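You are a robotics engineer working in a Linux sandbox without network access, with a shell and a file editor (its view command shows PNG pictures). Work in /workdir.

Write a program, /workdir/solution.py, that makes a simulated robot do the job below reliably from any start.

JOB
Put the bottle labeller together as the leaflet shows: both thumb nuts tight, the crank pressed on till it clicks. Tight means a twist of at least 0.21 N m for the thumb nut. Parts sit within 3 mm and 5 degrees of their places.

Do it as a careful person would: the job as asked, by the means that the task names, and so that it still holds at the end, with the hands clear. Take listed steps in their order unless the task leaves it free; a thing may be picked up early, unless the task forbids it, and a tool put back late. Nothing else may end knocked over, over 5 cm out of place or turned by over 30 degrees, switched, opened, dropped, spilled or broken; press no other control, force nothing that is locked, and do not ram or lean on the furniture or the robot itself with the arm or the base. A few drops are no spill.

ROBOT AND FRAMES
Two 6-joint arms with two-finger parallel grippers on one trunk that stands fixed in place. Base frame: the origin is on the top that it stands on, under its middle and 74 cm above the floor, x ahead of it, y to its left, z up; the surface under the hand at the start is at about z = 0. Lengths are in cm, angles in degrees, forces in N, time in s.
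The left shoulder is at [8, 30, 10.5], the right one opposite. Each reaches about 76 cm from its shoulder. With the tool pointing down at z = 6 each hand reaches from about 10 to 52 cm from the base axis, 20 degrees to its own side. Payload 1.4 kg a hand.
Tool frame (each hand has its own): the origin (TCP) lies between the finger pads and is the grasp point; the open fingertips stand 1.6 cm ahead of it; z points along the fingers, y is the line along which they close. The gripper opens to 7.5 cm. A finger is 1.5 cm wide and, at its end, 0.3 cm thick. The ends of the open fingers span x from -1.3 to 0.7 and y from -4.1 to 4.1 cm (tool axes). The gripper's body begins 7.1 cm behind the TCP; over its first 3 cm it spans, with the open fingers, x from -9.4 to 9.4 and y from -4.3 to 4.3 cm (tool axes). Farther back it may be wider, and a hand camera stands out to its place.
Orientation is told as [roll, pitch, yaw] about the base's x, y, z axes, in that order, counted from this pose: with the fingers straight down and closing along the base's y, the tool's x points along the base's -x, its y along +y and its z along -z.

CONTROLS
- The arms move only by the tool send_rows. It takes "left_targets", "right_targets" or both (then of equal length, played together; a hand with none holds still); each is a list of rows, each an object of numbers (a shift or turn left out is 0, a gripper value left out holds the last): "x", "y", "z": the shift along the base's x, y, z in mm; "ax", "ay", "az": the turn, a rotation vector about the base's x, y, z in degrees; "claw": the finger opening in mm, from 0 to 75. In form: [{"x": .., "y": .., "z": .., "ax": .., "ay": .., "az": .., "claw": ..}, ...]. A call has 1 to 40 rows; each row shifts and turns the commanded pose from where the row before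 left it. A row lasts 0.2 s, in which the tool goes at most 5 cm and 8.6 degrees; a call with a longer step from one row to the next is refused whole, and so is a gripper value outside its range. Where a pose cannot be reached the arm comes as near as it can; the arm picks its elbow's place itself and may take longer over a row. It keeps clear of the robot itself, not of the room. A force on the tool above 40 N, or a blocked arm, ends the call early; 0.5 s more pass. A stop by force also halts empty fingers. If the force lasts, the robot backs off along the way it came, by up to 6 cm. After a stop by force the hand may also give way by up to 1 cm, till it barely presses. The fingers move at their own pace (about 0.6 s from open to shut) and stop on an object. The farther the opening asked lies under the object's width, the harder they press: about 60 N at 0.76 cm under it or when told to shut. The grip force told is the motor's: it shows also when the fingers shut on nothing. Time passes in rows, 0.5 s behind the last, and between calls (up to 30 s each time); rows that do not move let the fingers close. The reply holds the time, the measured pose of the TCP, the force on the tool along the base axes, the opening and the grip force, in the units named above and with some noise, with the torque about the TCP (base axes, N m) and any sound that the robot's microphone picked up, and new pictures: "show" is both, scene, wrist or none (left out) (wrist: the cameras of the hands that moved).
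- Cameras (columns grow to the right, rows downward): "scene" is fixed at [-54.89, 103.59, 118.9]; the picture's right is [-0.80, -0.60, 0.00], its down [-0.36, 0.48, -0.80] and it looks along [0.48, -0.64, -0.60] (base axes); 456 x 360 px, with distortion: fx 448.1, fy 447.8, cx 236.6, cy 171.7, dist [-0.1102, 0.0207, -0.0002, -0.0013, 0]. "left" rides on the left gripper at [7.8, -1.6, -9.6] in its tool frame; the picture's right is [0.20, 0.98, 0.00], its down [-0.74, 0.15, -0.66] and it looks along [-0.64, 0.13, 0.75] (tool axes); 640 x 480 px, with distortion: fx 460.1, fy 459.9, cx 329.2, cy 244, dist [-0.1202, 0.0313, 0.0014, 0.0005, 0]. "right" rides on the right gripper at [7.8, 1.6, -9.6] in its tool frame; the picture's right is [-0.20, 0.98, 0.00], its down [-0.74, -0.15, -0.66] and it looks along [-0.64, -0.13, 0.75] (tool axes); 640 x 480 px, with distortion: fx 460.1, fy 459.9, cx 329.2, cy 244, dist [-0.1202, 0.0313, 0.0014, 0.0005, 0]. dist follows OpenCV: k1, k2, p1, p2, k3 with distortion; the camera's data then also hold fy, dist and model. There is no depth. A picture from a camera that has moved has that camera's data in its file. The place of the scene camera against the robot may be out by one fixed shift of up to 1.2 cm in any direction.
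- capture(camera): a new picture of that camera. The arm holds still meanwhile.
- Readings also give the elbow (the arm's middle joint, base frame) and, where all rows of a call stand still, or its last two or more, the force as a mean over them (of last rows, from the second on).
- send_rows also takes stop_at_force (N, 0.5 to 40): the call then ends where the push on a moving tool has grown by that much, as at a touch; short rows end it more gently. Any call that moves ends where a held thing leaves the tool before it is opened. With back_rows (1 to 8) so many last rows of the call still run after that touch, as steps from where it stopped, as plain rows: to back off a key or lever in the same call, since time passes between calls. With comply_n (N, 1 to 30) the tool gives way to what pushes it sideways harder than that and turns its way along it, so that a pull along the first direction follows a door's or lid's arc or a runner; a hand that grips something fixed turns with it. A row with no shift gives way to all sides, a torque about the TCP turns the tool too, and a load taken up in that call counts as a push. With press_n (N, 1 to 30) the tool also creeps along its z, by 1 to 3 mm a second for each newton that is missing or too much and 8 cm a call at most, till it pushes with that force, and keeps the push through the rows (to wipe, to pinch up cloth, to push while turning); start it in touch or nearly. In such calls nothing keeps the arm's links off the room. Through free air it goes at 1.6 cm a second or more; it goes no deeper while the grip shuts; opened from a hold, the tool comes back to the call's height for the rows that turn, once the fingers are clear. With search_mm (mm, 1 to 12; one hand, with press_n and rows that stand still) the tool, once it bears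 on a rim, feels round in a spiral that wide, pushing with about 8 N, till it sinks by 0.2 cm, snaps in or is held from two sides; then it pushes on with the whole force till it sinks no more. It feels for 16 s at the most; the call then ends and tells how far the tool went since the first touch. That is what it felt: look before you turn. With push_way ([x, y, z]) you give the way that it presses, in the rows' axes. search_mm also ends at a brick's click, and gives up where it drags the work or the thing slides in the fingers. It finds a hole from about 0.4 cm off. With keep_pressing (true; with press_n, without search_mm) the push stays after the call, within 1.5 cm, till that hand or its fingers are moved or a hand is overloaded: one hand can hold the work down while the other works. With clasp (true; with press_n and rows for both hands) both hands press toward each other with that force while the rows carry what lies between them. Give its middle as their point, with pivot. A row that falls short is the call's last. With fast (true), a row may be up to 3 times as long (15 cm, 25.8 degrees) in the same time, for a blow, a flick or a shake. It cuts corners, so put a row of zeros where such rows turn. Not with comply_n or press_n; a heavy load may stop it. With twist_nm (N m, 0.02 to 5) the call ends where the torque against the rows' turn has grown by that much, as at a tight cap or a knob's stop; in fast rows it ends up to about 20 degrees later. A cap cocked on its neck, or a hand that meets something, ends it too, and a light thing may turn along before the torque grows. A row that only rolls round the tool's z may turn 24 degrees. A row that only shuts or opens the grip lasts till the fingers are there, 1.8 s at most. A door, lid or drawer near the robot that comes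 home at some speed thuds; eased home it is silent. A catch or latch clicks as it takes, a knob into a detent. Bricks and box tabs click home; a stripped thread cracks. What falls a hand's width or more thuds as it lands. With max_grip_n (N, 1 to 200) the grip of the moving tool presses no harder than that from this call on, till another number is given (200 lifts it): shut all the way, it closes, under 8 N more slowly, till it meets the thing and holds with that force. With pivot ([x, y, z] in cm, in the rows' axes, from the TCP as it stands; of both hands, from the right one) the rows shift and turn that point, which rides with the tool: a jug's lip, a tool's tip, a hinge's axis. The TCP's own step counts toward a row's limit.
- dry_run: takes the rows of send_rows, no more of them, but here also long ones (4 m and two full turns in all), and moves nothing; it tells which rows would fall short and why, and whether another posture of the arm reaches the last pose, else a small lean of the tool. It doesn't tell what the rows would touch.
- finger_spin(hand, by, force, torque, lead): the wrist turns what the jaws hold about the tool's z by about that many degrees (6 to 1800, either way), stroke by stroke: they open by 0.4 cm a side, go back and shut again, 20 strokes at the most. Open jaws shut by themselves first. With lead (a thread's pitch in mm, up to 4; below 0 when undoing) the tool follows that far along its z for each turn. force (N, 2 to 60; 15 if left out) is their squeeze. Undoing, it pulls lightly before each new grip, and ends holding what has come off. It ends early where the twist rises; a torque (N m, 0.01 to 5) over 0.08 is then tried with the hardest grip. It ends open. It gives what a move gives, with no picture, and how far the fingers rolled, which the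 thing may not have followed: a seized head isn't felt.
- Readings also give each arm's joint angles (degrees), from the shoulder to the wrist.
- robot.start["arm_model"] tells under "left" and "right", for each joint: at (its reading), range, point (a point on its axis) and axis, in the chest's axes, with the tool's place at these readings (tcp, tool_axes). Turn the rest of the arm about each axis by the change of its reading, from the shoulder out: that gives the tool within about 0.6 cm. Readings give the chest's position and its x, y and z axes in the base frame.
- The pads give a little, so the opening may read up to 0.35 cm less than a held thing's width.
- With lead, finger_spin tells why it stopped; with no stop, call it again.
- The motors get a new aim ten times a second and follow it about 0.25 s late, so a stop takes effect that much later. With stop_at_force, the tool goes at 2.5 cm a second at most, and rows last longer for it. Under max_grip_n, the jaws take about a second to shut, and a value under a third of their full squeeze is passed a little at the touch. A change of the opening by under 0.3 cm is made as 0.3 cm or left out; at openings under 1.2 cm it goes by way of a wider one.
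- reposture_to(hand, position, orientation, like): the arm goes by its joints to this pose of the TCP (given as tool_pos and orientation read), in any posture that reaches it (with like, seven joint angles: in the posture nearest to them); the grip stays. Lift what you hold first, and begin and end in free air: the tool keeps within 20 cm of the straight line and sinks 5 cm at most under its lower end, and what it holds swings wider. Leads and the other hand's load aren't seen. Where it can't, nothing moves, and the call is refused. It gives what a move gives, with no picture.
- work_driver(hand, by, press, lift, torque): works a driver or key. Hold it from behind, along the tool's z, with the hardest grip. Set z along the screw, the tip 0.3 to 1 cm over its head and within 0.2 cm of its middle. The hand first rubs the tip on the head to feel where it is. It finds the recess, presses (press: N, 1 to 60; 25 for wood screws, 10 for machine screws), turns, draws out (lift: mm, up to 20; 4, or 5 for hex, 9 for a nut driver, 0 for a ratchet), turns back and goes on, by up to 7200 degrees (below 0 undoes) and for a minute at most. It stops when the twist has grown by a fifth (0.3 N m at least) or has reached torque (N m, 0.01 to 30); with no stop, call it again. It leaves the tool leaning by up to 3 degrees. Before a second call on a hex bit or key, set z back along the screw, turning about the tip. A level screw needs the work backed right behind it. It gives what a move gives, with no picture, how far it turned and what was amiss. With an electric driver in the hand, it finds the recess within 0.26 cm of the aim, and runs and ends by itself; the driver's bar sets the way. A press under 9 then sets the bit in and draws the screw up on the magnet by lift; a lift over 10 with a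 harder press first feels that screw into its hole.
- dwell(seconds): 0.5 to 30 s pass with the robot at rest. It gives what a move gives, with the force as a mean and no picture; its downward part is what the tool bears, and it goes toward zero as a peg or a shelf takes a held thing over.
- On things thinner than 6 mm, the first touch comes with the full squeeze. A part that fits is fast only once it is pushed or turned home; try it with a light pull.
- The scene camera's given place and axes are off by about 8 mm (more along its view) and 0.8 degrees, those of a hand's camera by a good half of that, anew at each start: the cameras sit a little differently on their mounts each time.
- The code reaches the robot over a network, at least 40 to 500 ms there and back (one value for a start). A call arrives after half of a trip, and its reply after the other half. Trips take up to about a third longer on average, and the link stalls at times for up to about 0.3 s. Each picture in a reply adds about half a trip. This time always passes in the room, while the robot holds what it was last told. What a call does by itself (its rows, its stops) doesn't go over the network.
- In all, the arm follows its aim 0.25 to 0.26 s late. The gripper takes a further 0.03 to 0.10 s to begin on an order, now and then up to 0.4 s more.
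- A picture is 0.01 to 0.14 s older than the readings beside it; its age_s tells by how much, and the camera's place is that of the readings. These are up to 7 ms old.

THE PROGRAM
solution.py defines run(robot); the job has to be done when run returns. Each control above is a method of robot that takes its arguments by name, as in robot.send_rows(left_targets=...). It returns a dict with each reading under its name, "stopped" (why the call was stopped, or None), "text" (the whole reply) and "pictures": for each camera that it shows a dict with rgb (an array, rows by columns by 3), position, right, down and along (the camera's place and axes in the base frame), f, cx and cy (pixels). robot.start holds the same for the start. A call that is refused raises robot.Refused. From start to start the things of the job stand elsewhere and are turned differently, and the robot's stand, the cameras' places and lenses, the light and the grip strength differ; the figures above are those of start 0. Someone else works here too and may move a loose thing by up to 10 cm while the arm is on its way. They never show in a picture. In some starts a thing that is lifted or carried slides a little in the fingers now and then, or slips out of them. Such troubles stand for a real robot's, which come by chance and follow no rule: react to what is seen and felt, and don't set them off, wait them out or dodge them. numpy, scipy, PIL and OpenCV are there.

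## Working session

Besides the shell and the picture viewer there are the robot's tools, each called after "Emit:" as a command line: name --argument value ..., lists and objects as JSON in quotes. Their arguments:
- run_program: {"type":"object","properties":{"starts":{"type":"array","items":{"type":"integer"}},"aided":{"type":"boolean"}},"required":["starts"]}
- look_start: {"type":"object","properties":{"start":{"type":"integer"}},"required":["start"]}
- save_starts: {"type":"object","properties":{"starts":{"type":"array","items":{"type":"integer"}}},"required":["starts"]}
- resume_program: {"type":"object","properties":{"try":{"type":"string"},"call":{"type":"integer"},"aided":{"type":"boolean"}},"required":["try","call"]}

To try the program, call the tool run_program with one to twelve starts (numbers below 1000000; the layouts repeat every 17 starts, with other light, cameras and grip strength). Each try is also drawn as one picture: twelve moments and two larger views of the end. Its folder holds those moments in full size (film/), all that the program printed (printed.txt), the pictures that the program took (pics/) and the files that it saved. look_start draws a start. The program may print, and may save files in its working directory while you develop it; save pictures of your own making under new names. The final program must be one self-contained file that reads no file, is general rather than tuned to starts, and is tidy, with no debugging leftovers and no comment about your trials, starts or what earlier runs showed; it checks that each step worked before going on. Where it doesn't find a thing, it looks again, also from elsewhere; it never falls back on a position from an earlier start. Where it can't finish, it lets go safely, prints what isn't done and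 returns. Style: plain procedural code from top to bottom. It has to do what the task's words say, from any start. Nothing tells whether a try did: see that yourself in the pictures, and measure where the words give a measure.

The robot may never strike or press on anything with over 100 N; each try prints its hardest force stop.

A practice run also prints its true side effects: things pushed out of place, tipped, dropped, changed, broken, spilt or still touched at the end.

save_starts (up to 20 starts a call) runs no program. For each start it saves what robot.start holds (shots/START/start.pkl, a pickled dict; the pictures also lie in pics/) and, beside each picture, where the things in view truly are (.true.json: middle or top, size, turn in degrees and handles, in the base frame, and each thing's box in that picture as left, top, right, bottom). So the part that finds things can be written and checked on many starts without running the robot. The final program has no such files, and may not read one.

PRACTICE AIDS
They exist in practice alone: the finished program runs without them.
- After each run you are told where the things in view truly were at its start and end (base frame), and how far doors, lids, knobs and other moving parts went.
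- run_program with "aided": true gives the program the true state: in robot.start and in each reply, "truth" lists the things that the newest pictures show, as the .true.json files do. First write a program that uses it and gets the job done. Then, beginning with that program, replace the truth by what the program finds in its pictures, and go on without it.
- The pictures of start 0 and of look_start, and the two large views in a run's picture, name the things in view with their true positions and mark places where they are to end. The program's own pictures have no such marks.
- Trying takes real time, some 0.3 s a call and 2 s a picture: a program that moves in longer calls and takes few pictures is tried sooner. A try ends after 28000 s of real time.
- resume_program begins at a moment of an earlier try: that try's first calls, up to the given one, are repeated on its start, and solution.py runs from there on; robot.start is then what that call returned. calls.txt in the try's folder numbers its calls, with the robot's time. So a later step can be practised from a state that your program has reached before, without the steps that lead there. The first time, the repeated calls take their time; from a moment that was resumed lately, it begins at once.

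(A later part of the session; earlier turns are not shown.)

View /workdir/pics/m.png

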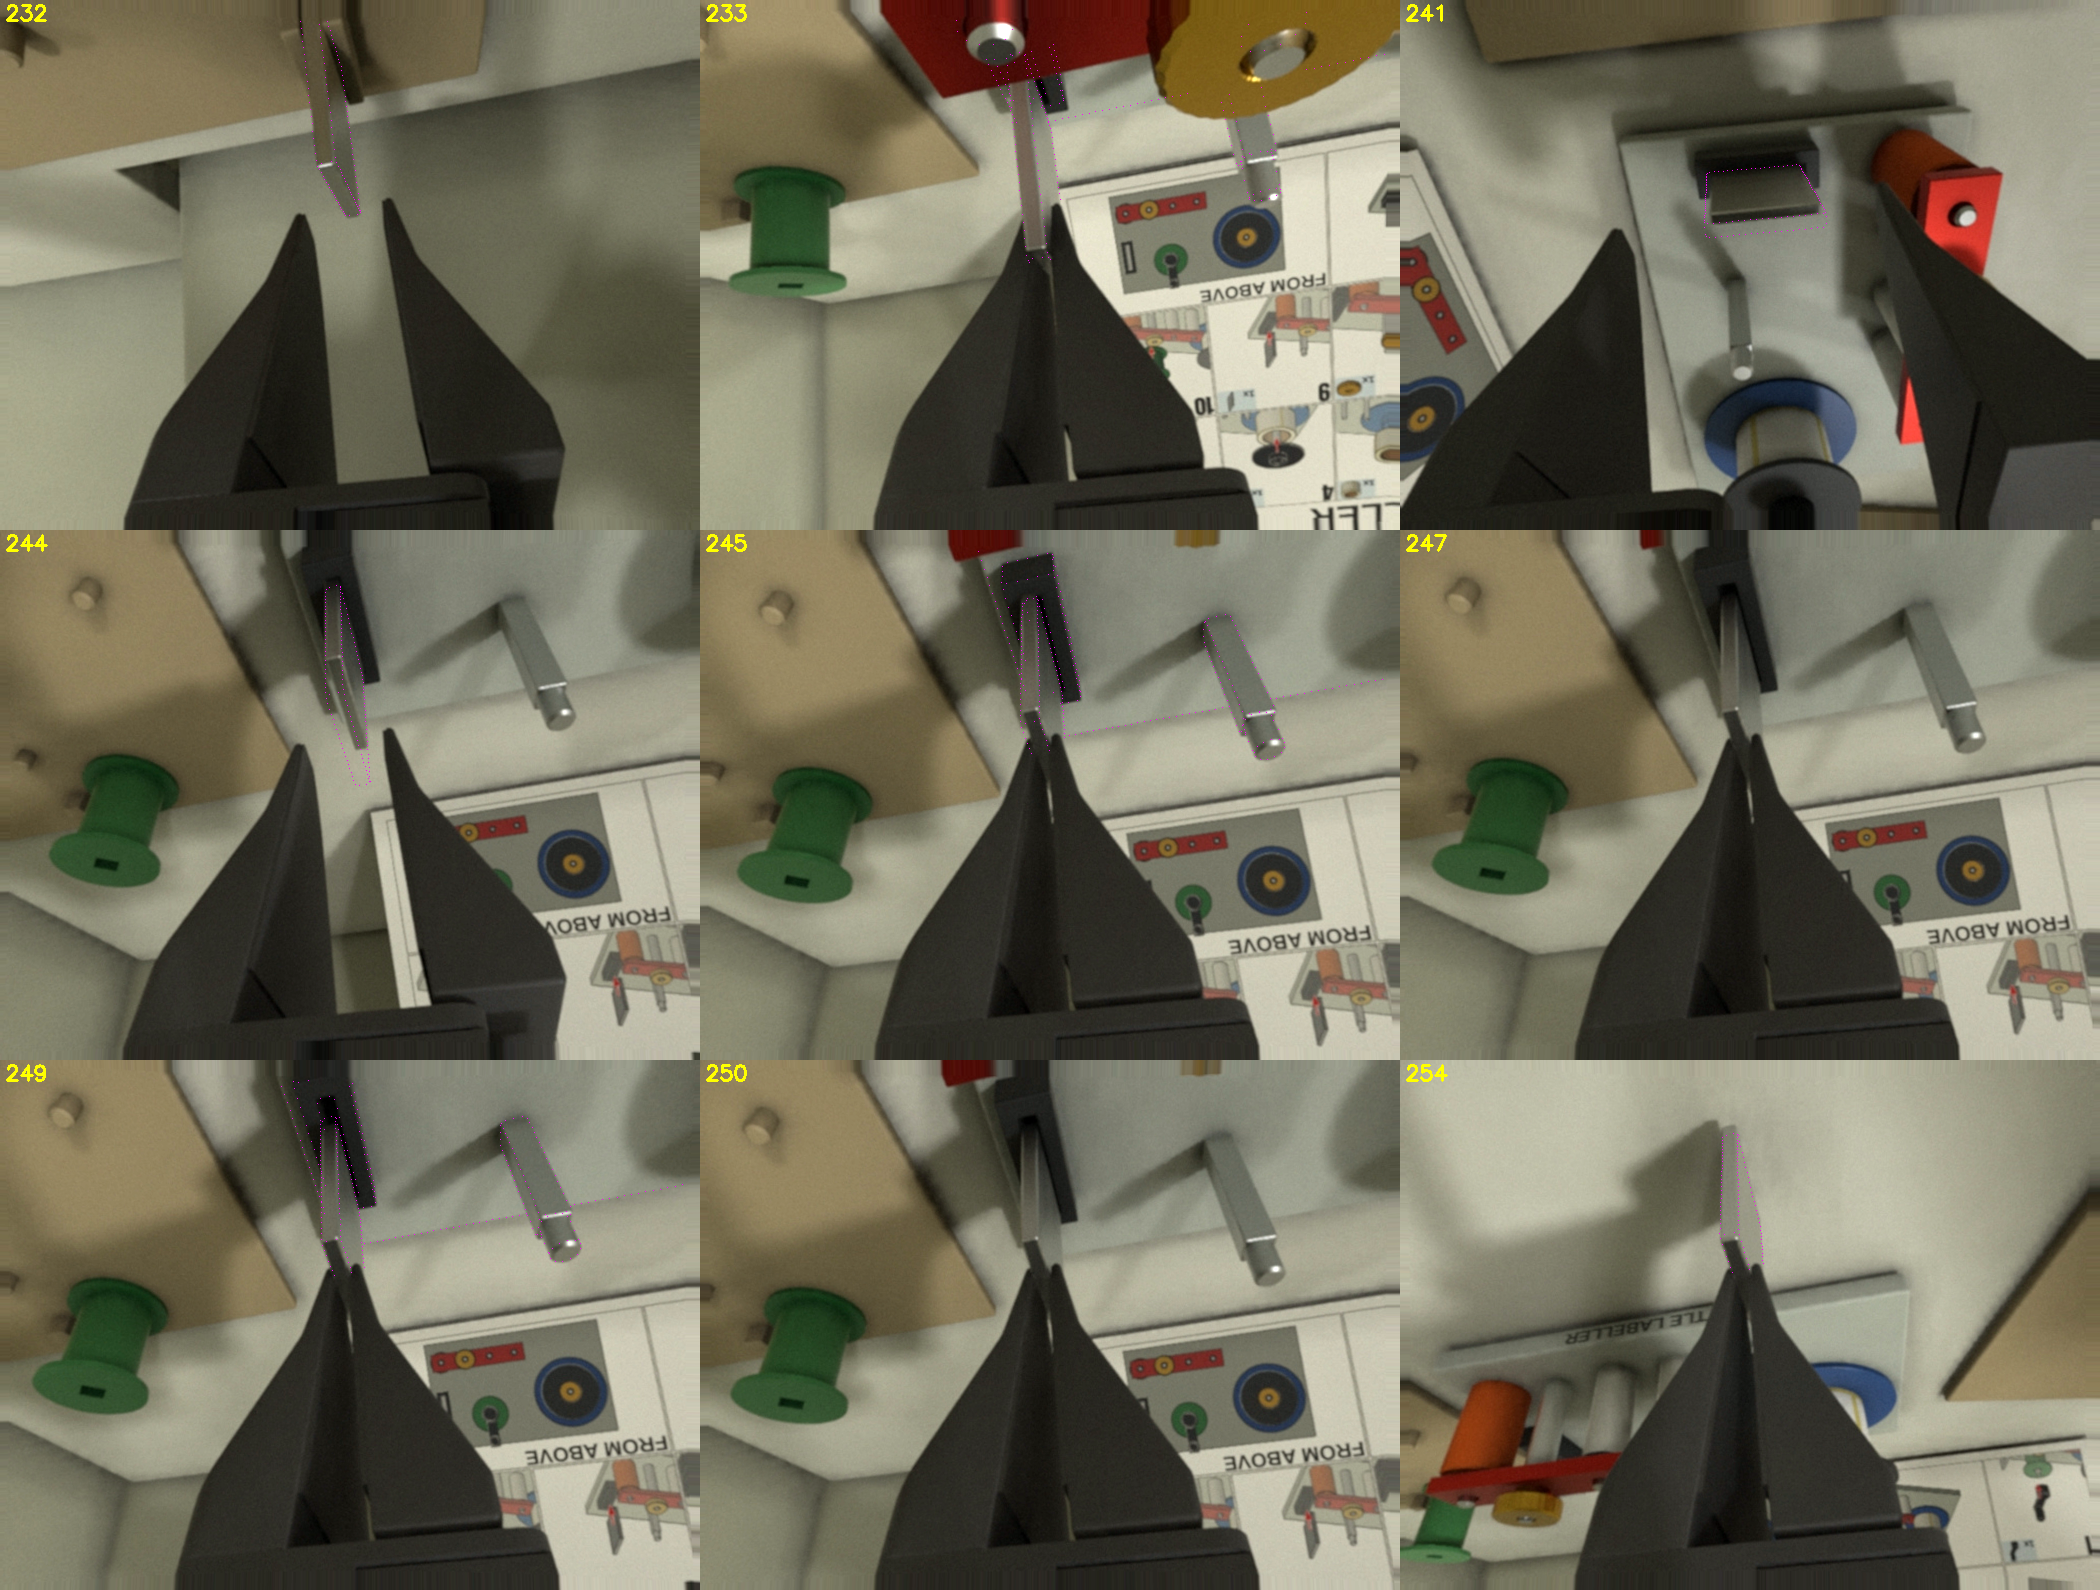

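```bash
cd /workdir && ls && wc -l src/*.py && cat src/00_head.py src/10_arm.py src/20_shapes.py
```

```text
ba.pkl
build.sh
dev.py
explore2.py
explore_head.py
fake.py
hooks.py
kin.py
layouts.py
lg.sh
mont.py
pics
plan_views.py
resume.py
runs
sba.py
sh.py
shots
show_truth.py
solution.py
src
src_v1
start0
t1.py
t10.py
t11.py
t12.py
t13.py
t14.py
t15.py
t16.py
t17.py
t18.py
t19.py
t2.py
t20.py
t21.py
t21b.py
t22.py
t23.py
t24.py
t3.py
t4.py
t5.py
t6.py
t7.py
t8.py
t9.py
views.txt
vis0.py
vis1.py
   19 src/00_head.py
  145 src/10_arm.py
   70 src/20_shapes.py
  103 src/30_space.py
  157 src/40_moves.py
  233 src/50_seeing.py
  250 src/60_finding.py
  202 src/70_looking.py
  149 src/80_planning.py
  375 src/85_handling.py
 1703 total
"""Puts the bottle labeller together, in the order of its leaflet.

Lengths are in cm and angles in radians. Things are found by fitting the edges of their shapes to the
pictures of the hand cameras; the same pictures calibrate the arms against the deck and the boards.
"""
import cv2
import numpy as np
from numpy.linalg import inv, norm
from scipy.optimize import least_squares
from scipy.spatial import ConvexHull
from scipy.spatial.transform import Rotation

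DOWN = np.diag([-1.0, 1.0, -1.0])
UP = np.array([0.0, 0.0, 1.0])
MIDDLE = np.array([32.0, 0.0, 0.0])
JOINT_LOW = np.array([-140, -80, 32, -88, -84, -118])
JOINT_HIGH = np.array([140, 112, 165, 88, 84, 118])
PARKED = {'right': np.radians([-22, -18, 88, 78, 0, 0]), 'left': np.radians([35, -18, 88, 78, 0, 0])}
ARM, THINGS, STATE = {}, {}, {}
# ---------------------------------------------------------------- arms

def turn(v):
    return cv2.Rodrigues(np.asarray(v, float))[0]


def turn_of(R):
    return Rotation.from_matrix(R).as_rotvec()


def about(axis, a):
    """Rotations about a coordinate axis, for one angle or an array of angles."""
    a = np.asarray(a, float)
    R = np.zeros(a.shape + (3, 3))
    i, j = (axis + 1) % 3, (axis + 2) % 3
    R[..., axis, axis] = 1
    R[..., i, i] = R[..., j, j] = np.cos(a)
    R[..., j, i] = np.sin(a)
    R[..., i, j] = -np.sin(a)
    return R


def frame(R=np.eye(3), t=(0, 0, 0)):
    R, t = np.asarray(R, float), np.asarray(t, float)
    T = np.zeros(np.broadcast_shapes(R.shape[:-2], t.shape[:-1]) + (4, 4))
    T[..., :3, :3], T[..., :3, 3], T[..., 3, 3] = R, t, 1
    return T


def shift(x=0.0, y=0.0, z=0.0):
    return frame(t=(x, y, z))


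def apply(T, P):
    return P @ np.swapaxes(T[..., :3, :3], -1, -2) + (T[:3, 3] if T.ndim == 2 else T[..., None, :3, 3])


def nudged(T, x, pivot):
    """The frame T shifted by x[:3] and turned by x[3:] about the pivot."""
    R = turn(x[3:])
    return frame(R, pivot + x[:3] - R @ pivot) @ T


def unit(v):
    return v / (norm(v, axis=-1, keepdims=True) + 1e-12)


def set_up_arm(hand, start):
    model = start['arm_model'][hand]
    at = np.radians(model['at'])
    point = np.array(model['point']) + start['chest position']
    tcp = np.array(model['tcp']) + start['chest position']
    axes = np.array(model['tool_axes'])
    upper, fore = point[3] - point[1], point[4] - point[3]
    wrist = point[6] + axes[2] * ((point[5] - point[6]) @ axes[2])
    ARM[hand] = dict(
        base=np.r_[point[0, :2], point[1, 2]], out=norm((point[1] - point[0])[:2]),
        upper=norm(upper), fore=norm(fore), drop=norm(wrist - point[4]),
        tool=axes @ (tcp - wrist), bend=at[1] + at[3] - np.arccos(fore[2] / norm(fore)),
        fix=np.zeros(18), load=None)
    told = inv(read_pose(hand)) @ camera_pose(start['pictures'][hand])
    ARM[hand].update(aim=joints(hand), told=told, mount=told)


def forward(hand, q):
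    """The tool's frame, and points and axes of the joints, for joint angles as they are read."""
    a = ARM[hand]
    q = np.asarray(q, float)
    spin = about(2, q[..., 0])
    out, side, up = spin[..., 0], spin[..., 1], spin[..., 2]

    def link(length, angle):
        return length * (np.sin(angle)[..., None] * out + np.cos(angle)[..., None] * up)

    shoulder = a['base'] + a['out'] * out
    elbow = shoulder + link(a['upper'], q[..., 1])
    knuckle = elbow + link(a['fore'], q[..., 1] + q[..., 2] - a['bend'])
    pitch = q[..., 1] + q[..., 2] + q[..., 3]
    wrist = knuckle + link(a['drop'], pitch)
    R4 = spin @ about(1, pitch)
    R = R4 @ about(0, q[..., 4]) @ about(2, q[..., 5])
    points = np.stack([a['base'] + 0 * out, shoulder, elbow, knuckle, wrist, wrist], -2)
    axes = np.stack([up, side, side, side, R4[..., 0], R[..., 2]], -2)
    return frame(R, wrist + R @ a['tool']), points, axes


def inverse(hand, T):
    """Joint angles for a tool frame (or an array of them), and their margin to the limits in degrees."""
    a = ARM[hand]
    R = T[..., :3, :3]
    w = T[..., :3, 3] - R @ a['tool'] - a['base']
    q1 = np.arctan2(w[..., 1], w[..., 0])
    L = about(2, -q1) @ R
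    q5 = -np.arcsin(np.clip(L[..., 1, 2], -1, 1))
    q6 = np.arctan2(L[..., 1, 0], L[..., 1, 1])
    pitch = np.arctan2(L[..., 0, 2], L[..., 2, 2]) % (2 * np.pi)
    r = np.hypot(w[..., 0], w[..., 1]) - a['out'] - a['drop'] * np.sin(pitch)
    z = w[..., 2] - a['drop'] * np.cos(pitch)
    c = (r * r + z * z - a['upper'] ** 2 - a['fore'] ** 2) / (2 * a['upper'] * a['fore'])
    e = np.arccos(np.clip(c, -1, 1))
    q2 = np.arctan2(r, z) - np.arctan2(a['fore'] * np.sin(e), a['upper'] + a['fore'] * np.cos(e))
    q = np.stack([q1, q2, e + a['bend'], pitch - q2 - e - a['bend'], q5, q6], -1)
    margin = np.minimum(np.degrees(q) - JOINT_LOW, JOINT_HIGH - np.degrees(q)).min(-1)
    return q, np.where(np.abs(c) < 1, margin, -99.0)


def camera_pose(picture):
    axes = np.array([picture['right'], picture['down'], picture['along']]).T
    return frame(Rotation.from_matrix(axes).as_matrix(), picture['position'])


def read_pose(hand):
    reply = STATE['reply']
    R = Rotation.from_euler('xyz', reply[hand + '_orientation'], degrees=True).as_matrix()
    return frame(R @ DOWN, reply[hand + '_tool_pos'])


def joints(hand):
    return inverse(hand, read_pose(hand))[0]


def opening(hand):
    return STATE['reply'][hand + '_gripper_width']


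def base_fix(hand):
    return nudged(np.eye(4), ARM[hand]['fix'][6:12], MIDDLE)


def tool_fix(hand):
    return nudged(np.eye(4), ARM[hand]['fix'][12:], np.zeros(3))


def true_pose(hand, q=None):
    """Where the tool truly is, by the calibration, when the joints read q."""
    q = joints(hand) if q is None else q
    return base_fix(hand) @ forward(hand, q + ARM[hand]['fix'][:6])[0] @ tool_fix(hand)


def solve(hand, T):
    """Joint readings that put the tool truly at T, and their margin to the limits."""
    q, margin = inverse(hand, inv(base_fix(hand)) @ T @ inv(tool_fix(hand)))
    q = q - ARM[hand]['fix'][:6]
    room = np.minimum(np.degrees(q) - JOINT_LOW, JOINT_HIGH - np.degrees(q)).min(-1)
    return q, np.where(margin > -99, room, -99.0)


# ---------------------------------------------------------------- shapes
# A shape is made of upright cylinders (x, y, r, z0, z1) and boxes (x0, x1, y0, y1, z0, z1).
# Rings (x, y, r, z) and slots (x0, x1, y0, y1, z) are the rims of its holes.
# Its colour is two tints and their tolerance, and the range of its brightness, all against the table's white.
# Its ups are those of its own directions that may point upward where it lies.

def bore(r, height, y=0.0):
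    return [(0, y, r, 0), (0, y, r, height)]


def leaning(*angles):
    return [(np.sin(a), 0, np.cos(a)) for a in np.radians(angles)]


BLACK, WHITE = (-0.03, -0.1, 0.16, -9, -0.55), (0.01, 0.02, 0.13, -0.8, 9)
BOARD = (-12.8, 12.8, -12.8, 12.8, 0, 0.8)
SHAPES = {
    'deck': dict(
        box=[(-7.97, 7.97, -12.55, 12.55, 0.08, 1.6), (-0.63, 4.71, -11.88, -10.16, 1.6, 2.98),
             (3.08, 4.02, -4.99, -4.05, 1.6, 6.93)],
        cyl=[(-4.97, y, 0.39, 1.6, 7.87) for y in (0.39, -3.21, -10.42)]
        + [(-4.97, -6.82, 0.69, 1.6, 6.82), (-4.97, -6.82, 0.38, 6.82, 8.89), (1.83, 7.18, 0.58, 1.6, 7.85),
           (1.83, 7.18, 0.38, 7.85, 9.5), (3.55, -4.52, 0.45, 6.93, 8.12)],
        slot=[(0, 4.08, -11.32, -10.72, 2.98)], step=0.3),
    'left board': dict(box=[BOARD], step=0.4),
    'right board': dict(box=[BOARD], step=0.4),
    'holders': dict(
        box=[(-10.9, -7.1, y - 0.4, y + 0.4, 0.8, 1.6) for y in (-1.6, 5.4)]
        + [(x - 0.3, x + 0.3, y - 0.4, y + 0.4, 1.6, 2.2) for x in (-10.6, -7.4) for y in (-1.6, 5.4)]
        + [(x - 0.3, x + 0.3, -11, -7, 0.8, 1.8) for x in (6.9, 8.1)] + [(9.5, 10.5, -0.8, 0.2, 0.8, 2.0)],
        cyl=[(x, y, 0.33, 0.8, 2.2) for x, y in ((-1, -5.8), (-1.5, 2.3), (-1, 9.2), (5.8, -0.4))]),
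    'leaflet': dict(box=[(0, 32.4, -21, 21, -0.4, 0)], step=0.6),
    'reel plate': dict(cyl=[(0, 0, 5, 0, 0.4), (0, 0, 1.85, 0.4, 2.2)], ring=bore(0.63, 2.2),
                       colour=(-0.47, -0.88, 0.25, -9, 9), ups=leaning(0, 12, 155, 180)),
    'label reel': dict(cyl=[(0, 0, 2.9, 0, 4.5)], ring=bore(1.9, 4.5) + bore(2.13, 4.5),
                       colour=(0.06, 0.2, 0.14, -1, 9), ups=leaning(0, 14, 90)),
    'reel cover': dict(cyl=[(0, 0, 1.85, 0, 0.6), (0, 0, 4, 0.6, 0.9), (0, 0, 1.29, 0.9, 2.2)], ring=bore(0.63, 2.2),
                       colour=BLACK, ups=leaning(0, 14, 155, 180)),
    'thumb nut': dict(cyl=[(0, 0, 0.8, 0, 0.58), (0, 0, 1.48, 0.58, 1.4)], ring=bore(0.41, 1.4),
                      colour=(0.31, 1.3, 0.25, -9, 9), ups=leaning(0, 22, 45, 90, 160, 180)),
    'guide roller': dict(cyl=[(0, 0, 1.1, 0.04, 4.96)], ring=bore(0.48, 5), colour=WHITE,
                         ups=leaning(0, 90, 65, 45, 20)),
    'press roller': dict(cyl=[(0, 0, 1.6, 0.04, 4.96)], ring=bore(0.48, 5),
                         colour=(1.0, 1.25, 0.22, -9, 9), ups=leaning(0, 90, 65, 45, 20)),
    'bridge bar': dict(box=[(-1.3, 1.3, -6.8, 6.8, 0, 0.8)],
                       ring=[r for y in (-5.4, -1.8, 1.8, 5.4) for r in bore(0.46, 0.8, y)],
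                       colour=(1.5, 0.88, 0.25, -9, 9), ups=[(0, 0, 1), (0, 0.15, 1), (0, 0.4, 1), (1, 0, 0)]),
    'peel plate': dict(box=[(-2, 2, -0.25, 0.25, 0, 5.6)], ups=[(0, 0, 1), (0, 1, 0)]),
    'winding spool': dict(cyl=[(0, 0, 2.6, 0, 0.3), (0, 0, 1.75, 0.3, 5.1), (0, 0, 2.6, 5.1, 5.4)],
                          slot=[(-0.54, 0.54, -0.54, 0.54, z) for z in (0, 5.4)],
                          colour=(-0.68, 0.15, 0.2, -9, 9), ups=leaning(0, 14, 90)),
    'crank': dict(cyl=[(0, 0, 1.2, 0, 1.9), (4, 0, 0.76, 1.8, 4.45)], box=[(0, 4.76, -0.64, 0.64, 1.2, 1.8)],
                  ring=[(0, 0, 0.48, 0)], colour=BLACK,
                  ups=[(0.1, 1, 0), (0.1, -1, 0), (-0.35, 0, 1), (0.6, 0, -1)]),
}
HELD_ON_BOARD = {'bridge bar': shift(-9, 2, 1.6), 'peel plate': frame(about(2, np.pi / 2), (7.5, -9, 0.8))}

# The parts in the leaflet's order: x, y and z of the seat on the deck, and the height at which the part enters.
SEATS = {
    'reel plate': (1.83, 7.18, 1.6, 9.5), 'label reel': (1.83, 7.18, 2.0, 9.5), 'reel cover': (1.83, 7.18, 5.9, 9.5),
    'thumb nut 1': (1.83, 7.18, 8.1, 9.5), 'guide roller 1': (-4.97, 0.39, 1.6, 7.9),
    'guide roller 2': (-4.97, -3.21, 1.6, 7.9), 'press roller': (-4.97, -10.42, 1.6, 7.9),
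    'bridge bar': (-4.97, -5.015, 6.8, 8.9), 'thumb nut 2': (-4.97, -6.82, 7.6, 8.9),
    'peel plate': (2.04, -11.02, 1.6, 3.0), 'winding spool': (3.55, -4.52, 1.6, 8.15), 'crank': (3.55, -4.52, 7.0, 8.15)}
HOVER = 1.6
LEAD = 0.125
TIGHT = 0.33
FOUND = 0.33
```

```bash
cd /workdir && cat src/30_space.py src/40_moves.py
```

```text
# ---------------------------------------------------------------- free space

def shape_of(name):
    return SHAPES[name.rstrip(' 12')]


def corners(shape):
    """Points round the rims of a shape's solids."""
    if 'corners' not in shape:
        points = []
        for x, y, r, z0, z1 in shape.get('cyl', []):
            a = np.linspace(0, 2 * np.pi, 8 + 4 * int(r), endpoint=False)
            points += [(x + r * np.cos(b), y + r * np.sin(b), z) for b in a for z in (z0, z1)]
        for x0, x1, y0, y1, z0, z1 in shape.get('box', []):
            points += [(x, y, z) for x in np.linspace(x0, x1, 3) for y in np.linspace(y0, y1, 5) for z in (z0, z1)]
        shape['corners'] = np.array(points)
    return shape['corners']


def middle_of(shape):
    return (corners(shape).min(0) + corners(shape).max(0)) / 2


def centre(name):
    return apply(THINGS[name], middle_of(shape_of(name)))


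def seat(name):
    return THINGS['deck'] @ shift(*SEATS[name][:3])


def gap_to_shape(shape, Q):
    gaps = []
    for x, y, r, z0, z1 in shape.get('cyl', []):
        gaps.append(np.c_[np.hypot(Q[:, 0] - x, Q[:, 1] - y) - r, np.maximum(z0 - Q[:, 2], Q[:, 2] - z1)])
    for box in shape.get('box', []):
        gaps.append(np.maximum(box[0::2] - Q, Q - box[1::2]))
    return np.min([norm(np.maximum(g, 0), axis=1) + np.minimum(g.max(1), 0) for g in gaps], 0)


def gap_to_things(P, skip=(), table=True):
    """Distance from each point to the table and to the things on it, exact up to 6 cm."""
    flat = P.reshape(-1, 3)
    gaps = flat[:, 2] - (STATE['unseen height'] if table else -20)
    for name, T in THINGS.items():
        if name not in skip:
            rim = apply(T, corners(shape_of(name)))
            low = np.flatnonzero(flat[:, 2] < rim[:, 2].max() + 6)
            near = low[(np.abs(flat[low, :2] - rim[:, :2].mean(0)) < np.ptp(rim[:, :2], axis=0) / 2 + 7).all(1)]
            if len(near):
                gaps[near] = np.minimum(gaps[near], gap_to_shape(shape_of(name), apply(inv(T), flat[near])))
    return gaps.reshape(P.shape[:-1])


def gap_to_room(P):
    """Distance to the walls on the right, to the posts of the robot and to where the leaflet may be."""
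    x, y, z = P[..., 0], P[..., 1], P[..., 2]
    gaps = [y + 70, np.maximum(y - STATE['wall'], 27 - x), np.hypot(x - 1, y) - 7]
    gaps += [np.maximum(np.hypot(x - a['base'][0], y - a['base'][1]) - 6.5, z - 15) for a in ARM.values()]
    if 'leaflet' not in THINGS:
        gaps.append(np.maximum(0.8 * (47 - x) + 0.58 * z, -37 - y))
    return np.min(gaps, 0)


def finger_balls():
    """Balls (x, y, z, r) that fill one finger, whose pad lies in the plane y = 0."""
    balls, z = [], 1.45
    while z > -7:
        r = np.interp(-z, [-1.6, 1.1, 5], [0.15, 0.39, 1.2])
        back = np.interp(-z, [-1.6, 1.3, 3.1, 5, 6.5], [-0.3, -3.0, -4.7, -7.6, -9.4])
        count = int((0.68 - back) / max(0.4, 1.7 * r)) + 1
        balls += [(x, r, z, r + 0.03 * (1.45 - z)) for x in np.linspace(back + r, 0.68 - r, count)]
        z -= max(0.4, 1.5 * r)
    return np.array(balls)


FINGER_BALLS = finger_balls()
BODY_BALLS = np.array([(x, y, -9.0, 2.3) for x in (-7.6, -4.4, -1.2) for y in (-3, 0, 3)]
                      + [(-4.4, 0, -13, 3.8), (-4.4, 0, -17, 4.2)])


def hand_balls(hand, width):
    finger = FINGER_BALLS + (0, width / 2, 0, 0)
    eye = ARM[hand]['mount'][:3, 3]
    stalk = [np.r_[eye + (0.5, 0, -0.5), 2.2], np.r_[eye - (2.5, 0, 0), 1.2], np.r_[eye - (5, 0, 0), 1.2]]
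    return np.vstack([finger, finger * (1, -1, 1, 1), BODY_BALLS, stalk])


def clearance(hand, q, width, skip=(), load=None):
    """The least gap round the hand, and round the points of its load, at each of the postures q."""
    balls = hand_balls(hand, width)
    if load is not None:
        balls = np.vstack([balls, np.c_[load, np.zeros(len(load))]])
    P = apply(true_pose(hand, q), balls[:, :3])
    _, links, axes = forward(hand, q)
    shoulder, upper = links[:, None, 1], links[:, None, 2] - links[:, None, 1]
    along = np.clip(((P - shoulder) * upper).sum(-1) / (upper * upper).sum(-1), 0, 1)
    to_arm = norm(P - shoulder - along[..., None] * upper, axis=-1) - 4
    gaps = np.minimum(np.minimum(gap_to_things(P, skip), gap_to_room(P)), to_arm) - balls[:, 3]
    motors = np.stack([links[:, 3], links[:, 4] - 6 * axes[:, 4]], 1)
    return np.minimum(gaps.min(1), np.minimum(gap_to_things(motors, skip), gap_to_room(motors)).min(1) - 4.8)


# ---------------------------------------------------------------- moving

class Trouble(Exception):
    """A step did not go as planned; the scene has to be looked at again."""


def call(control, **arguments):
    try:
        STATE['reply'] = getattr(STATE['robot'], control)(**arguments)
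    except STATE['robot'].Refused as refusal:
        raise Trouble('a move was refused: %s' % refusal)
    STATE['clicked'] |= 'click' in STATE['reply']['text']
    return STATE['reply']


def send(hand, path, claw=None, **options):
    """Plays a path of joint aims as rows. Returns whether it ran to its end."""
    path = np.vstack([ARM[hand]['aim'], path])
    T = forward(hand, path)[0]
    steps = np.c_[10 * np.diff(T[:, :3, 3], axis=0),
                  np.degrees(turn_of(T[1:, :3, :3] @ np.swapaxes(T[:-1, :3, :3], 1, 2)))]
    rows = [dict(zip(('x', 'y', 'z', 'ax', 'ay', 'az'), step.tolist())) for step in steps]
    if claw is not None:
        rows[0]['claw'] = float(np.clip(10 * claw, 0, 75))
    for first in range(0, len(rows), 40):
        reply = call('send_rows', **{hand + '_targets': rows[first:first + 40]}, **options)
        if reply['stopped'] or any('out of reach' in key for key in reply):
            ARM[hand]['aim'] = joints(hand)
            return False
    ARM[hand]['aim'] = path[-1]
    return True


def set_claw(hand, width, **options):
    send(hand, [ARM[hand]['aim']] * 2, claw=width, **options)


def paced(hand, knots):
    """A path through these postures, in rows that start and end gently."""
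    dense = np.vstack([np.linspace(a, b, 12)[1:] for a, b in zip(knots[:-1], knots[1:])])
    dense = np.vstack([knots[0], dense])
    T = forward(hand, dense)[0]
    swing = norm(turn_of(T[1:, :3, :3] @ np.swapaxes(T[:-1, :3, :3], 1, 2)), axis=1)
    effort = np.maximum(norm(np.diff(T[:, :3, 3], axis=0), axis=1) / 2.0, swing / 0.085)
    effort = np.r_[0, np.cumsum(np.maximum(effort, np.abs(np.diff(dense, axis=0)).max(1) / 0.085) + 1e-6)]
    s = np.linspace(0, 1, int(1.1 * effort[-1]) + 3)[1:]
    s = (s * s * (3 - 2 * s) + s) / 2 * effort[-1]
    return np.stack([np.interp(s, effort, column) for column in dense.T], 1)


def load_points(hand):
    load = ARM[hand]['load']
    if load:
        rim = corners(shape_of(load['name']))
        return apply(load['pose'], np.vstack([rim, rim[::3] * (0.5, 0.5, 1), rim[:2] * (0, 0, 1)]))


def route(hand, goal, width):
    """A path to the goal posture that keeps clear of everything known, or None."""
    start, load, lift = ARM[hand]['aim'], load_points(hand), np.radians([0, -1, 0, 0, 0, 0])
    ends = clearance(hand, np.array([start, goal]), width, load=load)
    routes = [[start, start + a * lift, goal + b * lift, goal]
              for a, b in sorted(((a, b) for a in (0, 6, 13, 24) for b in (0, 6, 13, 24)), key=sum)]
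    random = np.random.default_rng(0)
    for _ in range(60):
        via = (start + goal) / 2 + np.radians(random.normal([0, -15, 0, 0, 0, 0], [10, 15, 15, 15, 15, 15]))
        via = np.clip(via, np.radians(JOINT_LOW + 5), np.radians(JOINT_HIGH - 5))
        routes.append([start, start + random.choice([0, 8]) * lift, via, goal + random.choice([0, 8]) * lift, goal])
    best, best_room = None, -np.inf
    for knots in routes:
        path = paced(hand, knots)
        T = forward(hand, np.vstack([start, path]))[0][:, :3, 3]
        needed = np.minimum(1.8, np.minimum(ends[0] + 0.15 * norm(T[1:] - T[0], axis=1),
                                            ends[1] + 0.15 * norm(T[1:] - T[-1], axis=1)) - 0.2)
        gaps = clearance(hand, path, width, load=load)
        room = (gaps - needed).min()
        if room >= 0:
            return path
        if room > best_room and gaps.min() > min(0.6, ends.min() - 0.2):
            best, best_room = path, room
    return best


def travel(hand, goal, width=None):
    """Goes to a posture. The fingers close to the width before it, or open to it afterwards."""
    if width and width < opening(hand) - 0.3:
        set_claw(hand, width)
    if norm(true_pose(hand)[:3, 3] - aimed(hand)[:3, 3]) > 1.5:
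        note('resync', hand, off=miss(hand, aimed(hand), np.zeros(3)))
        ARM[hand]['aim'] = joints(hand)
    path = route(hand, goal, opening(hand))
    if path is None:
        raise Trouble('no free way for the %s hand' % hand)
    if not send(hand, path):
        raise Trouble('the %s hand was stopped on its way' % hand)
    if width and width > opening(hand) + 0.3:
        set_claw(hand, width)


def aimed(hand):
    return true_pose(hand, ARM[hand]['aim'])


def slide(hand, T, pace=1.0, **options):
    """Moves the aim in a straight line to the true pose T."""
    here = aimed(hand)
    way = change(here, T, here[:3, 3])
    count = int(max(norm(way[:3]) / pace, norm(way[3:]) / 0.05)) + 1
    q, margin = solve(hand, np.array([nudged(here, way * (i + 1) / count, here[:3, 3]) for i in range(count)]))
    if margin.min() < -1.5:
        raise Trouble('the %s hand cannot reach that far' % hand)
    if not send(hand, q, **options):
        raise Trouble('the %s hand was stopped' % hand)


def miss(hand, T, point):
    """The shift and turn that would take the tool to T, as they show at a point that rides with the tool."""
    here = true_pose(hand)
    return change(here, T, apply(here, point))


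def correct(hand, x, point, pace=0.5):
    slide(hand, nudged(aimed(hand), x, apply(aimed(hand), point)), pace)


def push(hand, depth):
    correct(hand, np.r_[0, 0, -depth, 0, 0, 0], np.zeros(3), 0.3)


def home_in(hand, T, way, heights, point=np.zeros(3)):
    """Goes to each of the heights over T, along the way, making up for what the soft joints fall short."""
    for height in heights:
        x = miss(hand, shift(*height * way) @ T, point)
        along = x[:3] @ way * way
        correct(hand, np.r_[along + 0.8 * (x[:3] - along), 0.6 * x[3:]], point)


def rise(hand, way=UP, least=2.0):
    """Backs off along the way till the hand and its load are clear of things, as far as the arm reaches."""
    here, heights = aimed(hand), np.arange(0.5, 14, 0.5)
    q, margin = solve(hand, frame(t=heights[:, None] * way) @ here)
    count = np.argmin(np.r_[margin > 0, False])
    if count:
        gaps = clearance(hand, q[:count], opening(hand), load=load_points(hand))
        last = np.argmax(np.minimum(gaps, 1.5) - 9 * (heights[:count] < least) + 0.001 * np.minimum(heights[:count], least))
        slide(hand, shift(*heights[last] * way) @ here, 0.6)


def park(hand):
    if np.abs(ARM[hand]['aim'] - PARKED[hand]).max() > 0.05:
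        travel(hand, PARKED[hand])


def make_room(hand):
    park('left' if hand == 'right' else 'right')
```

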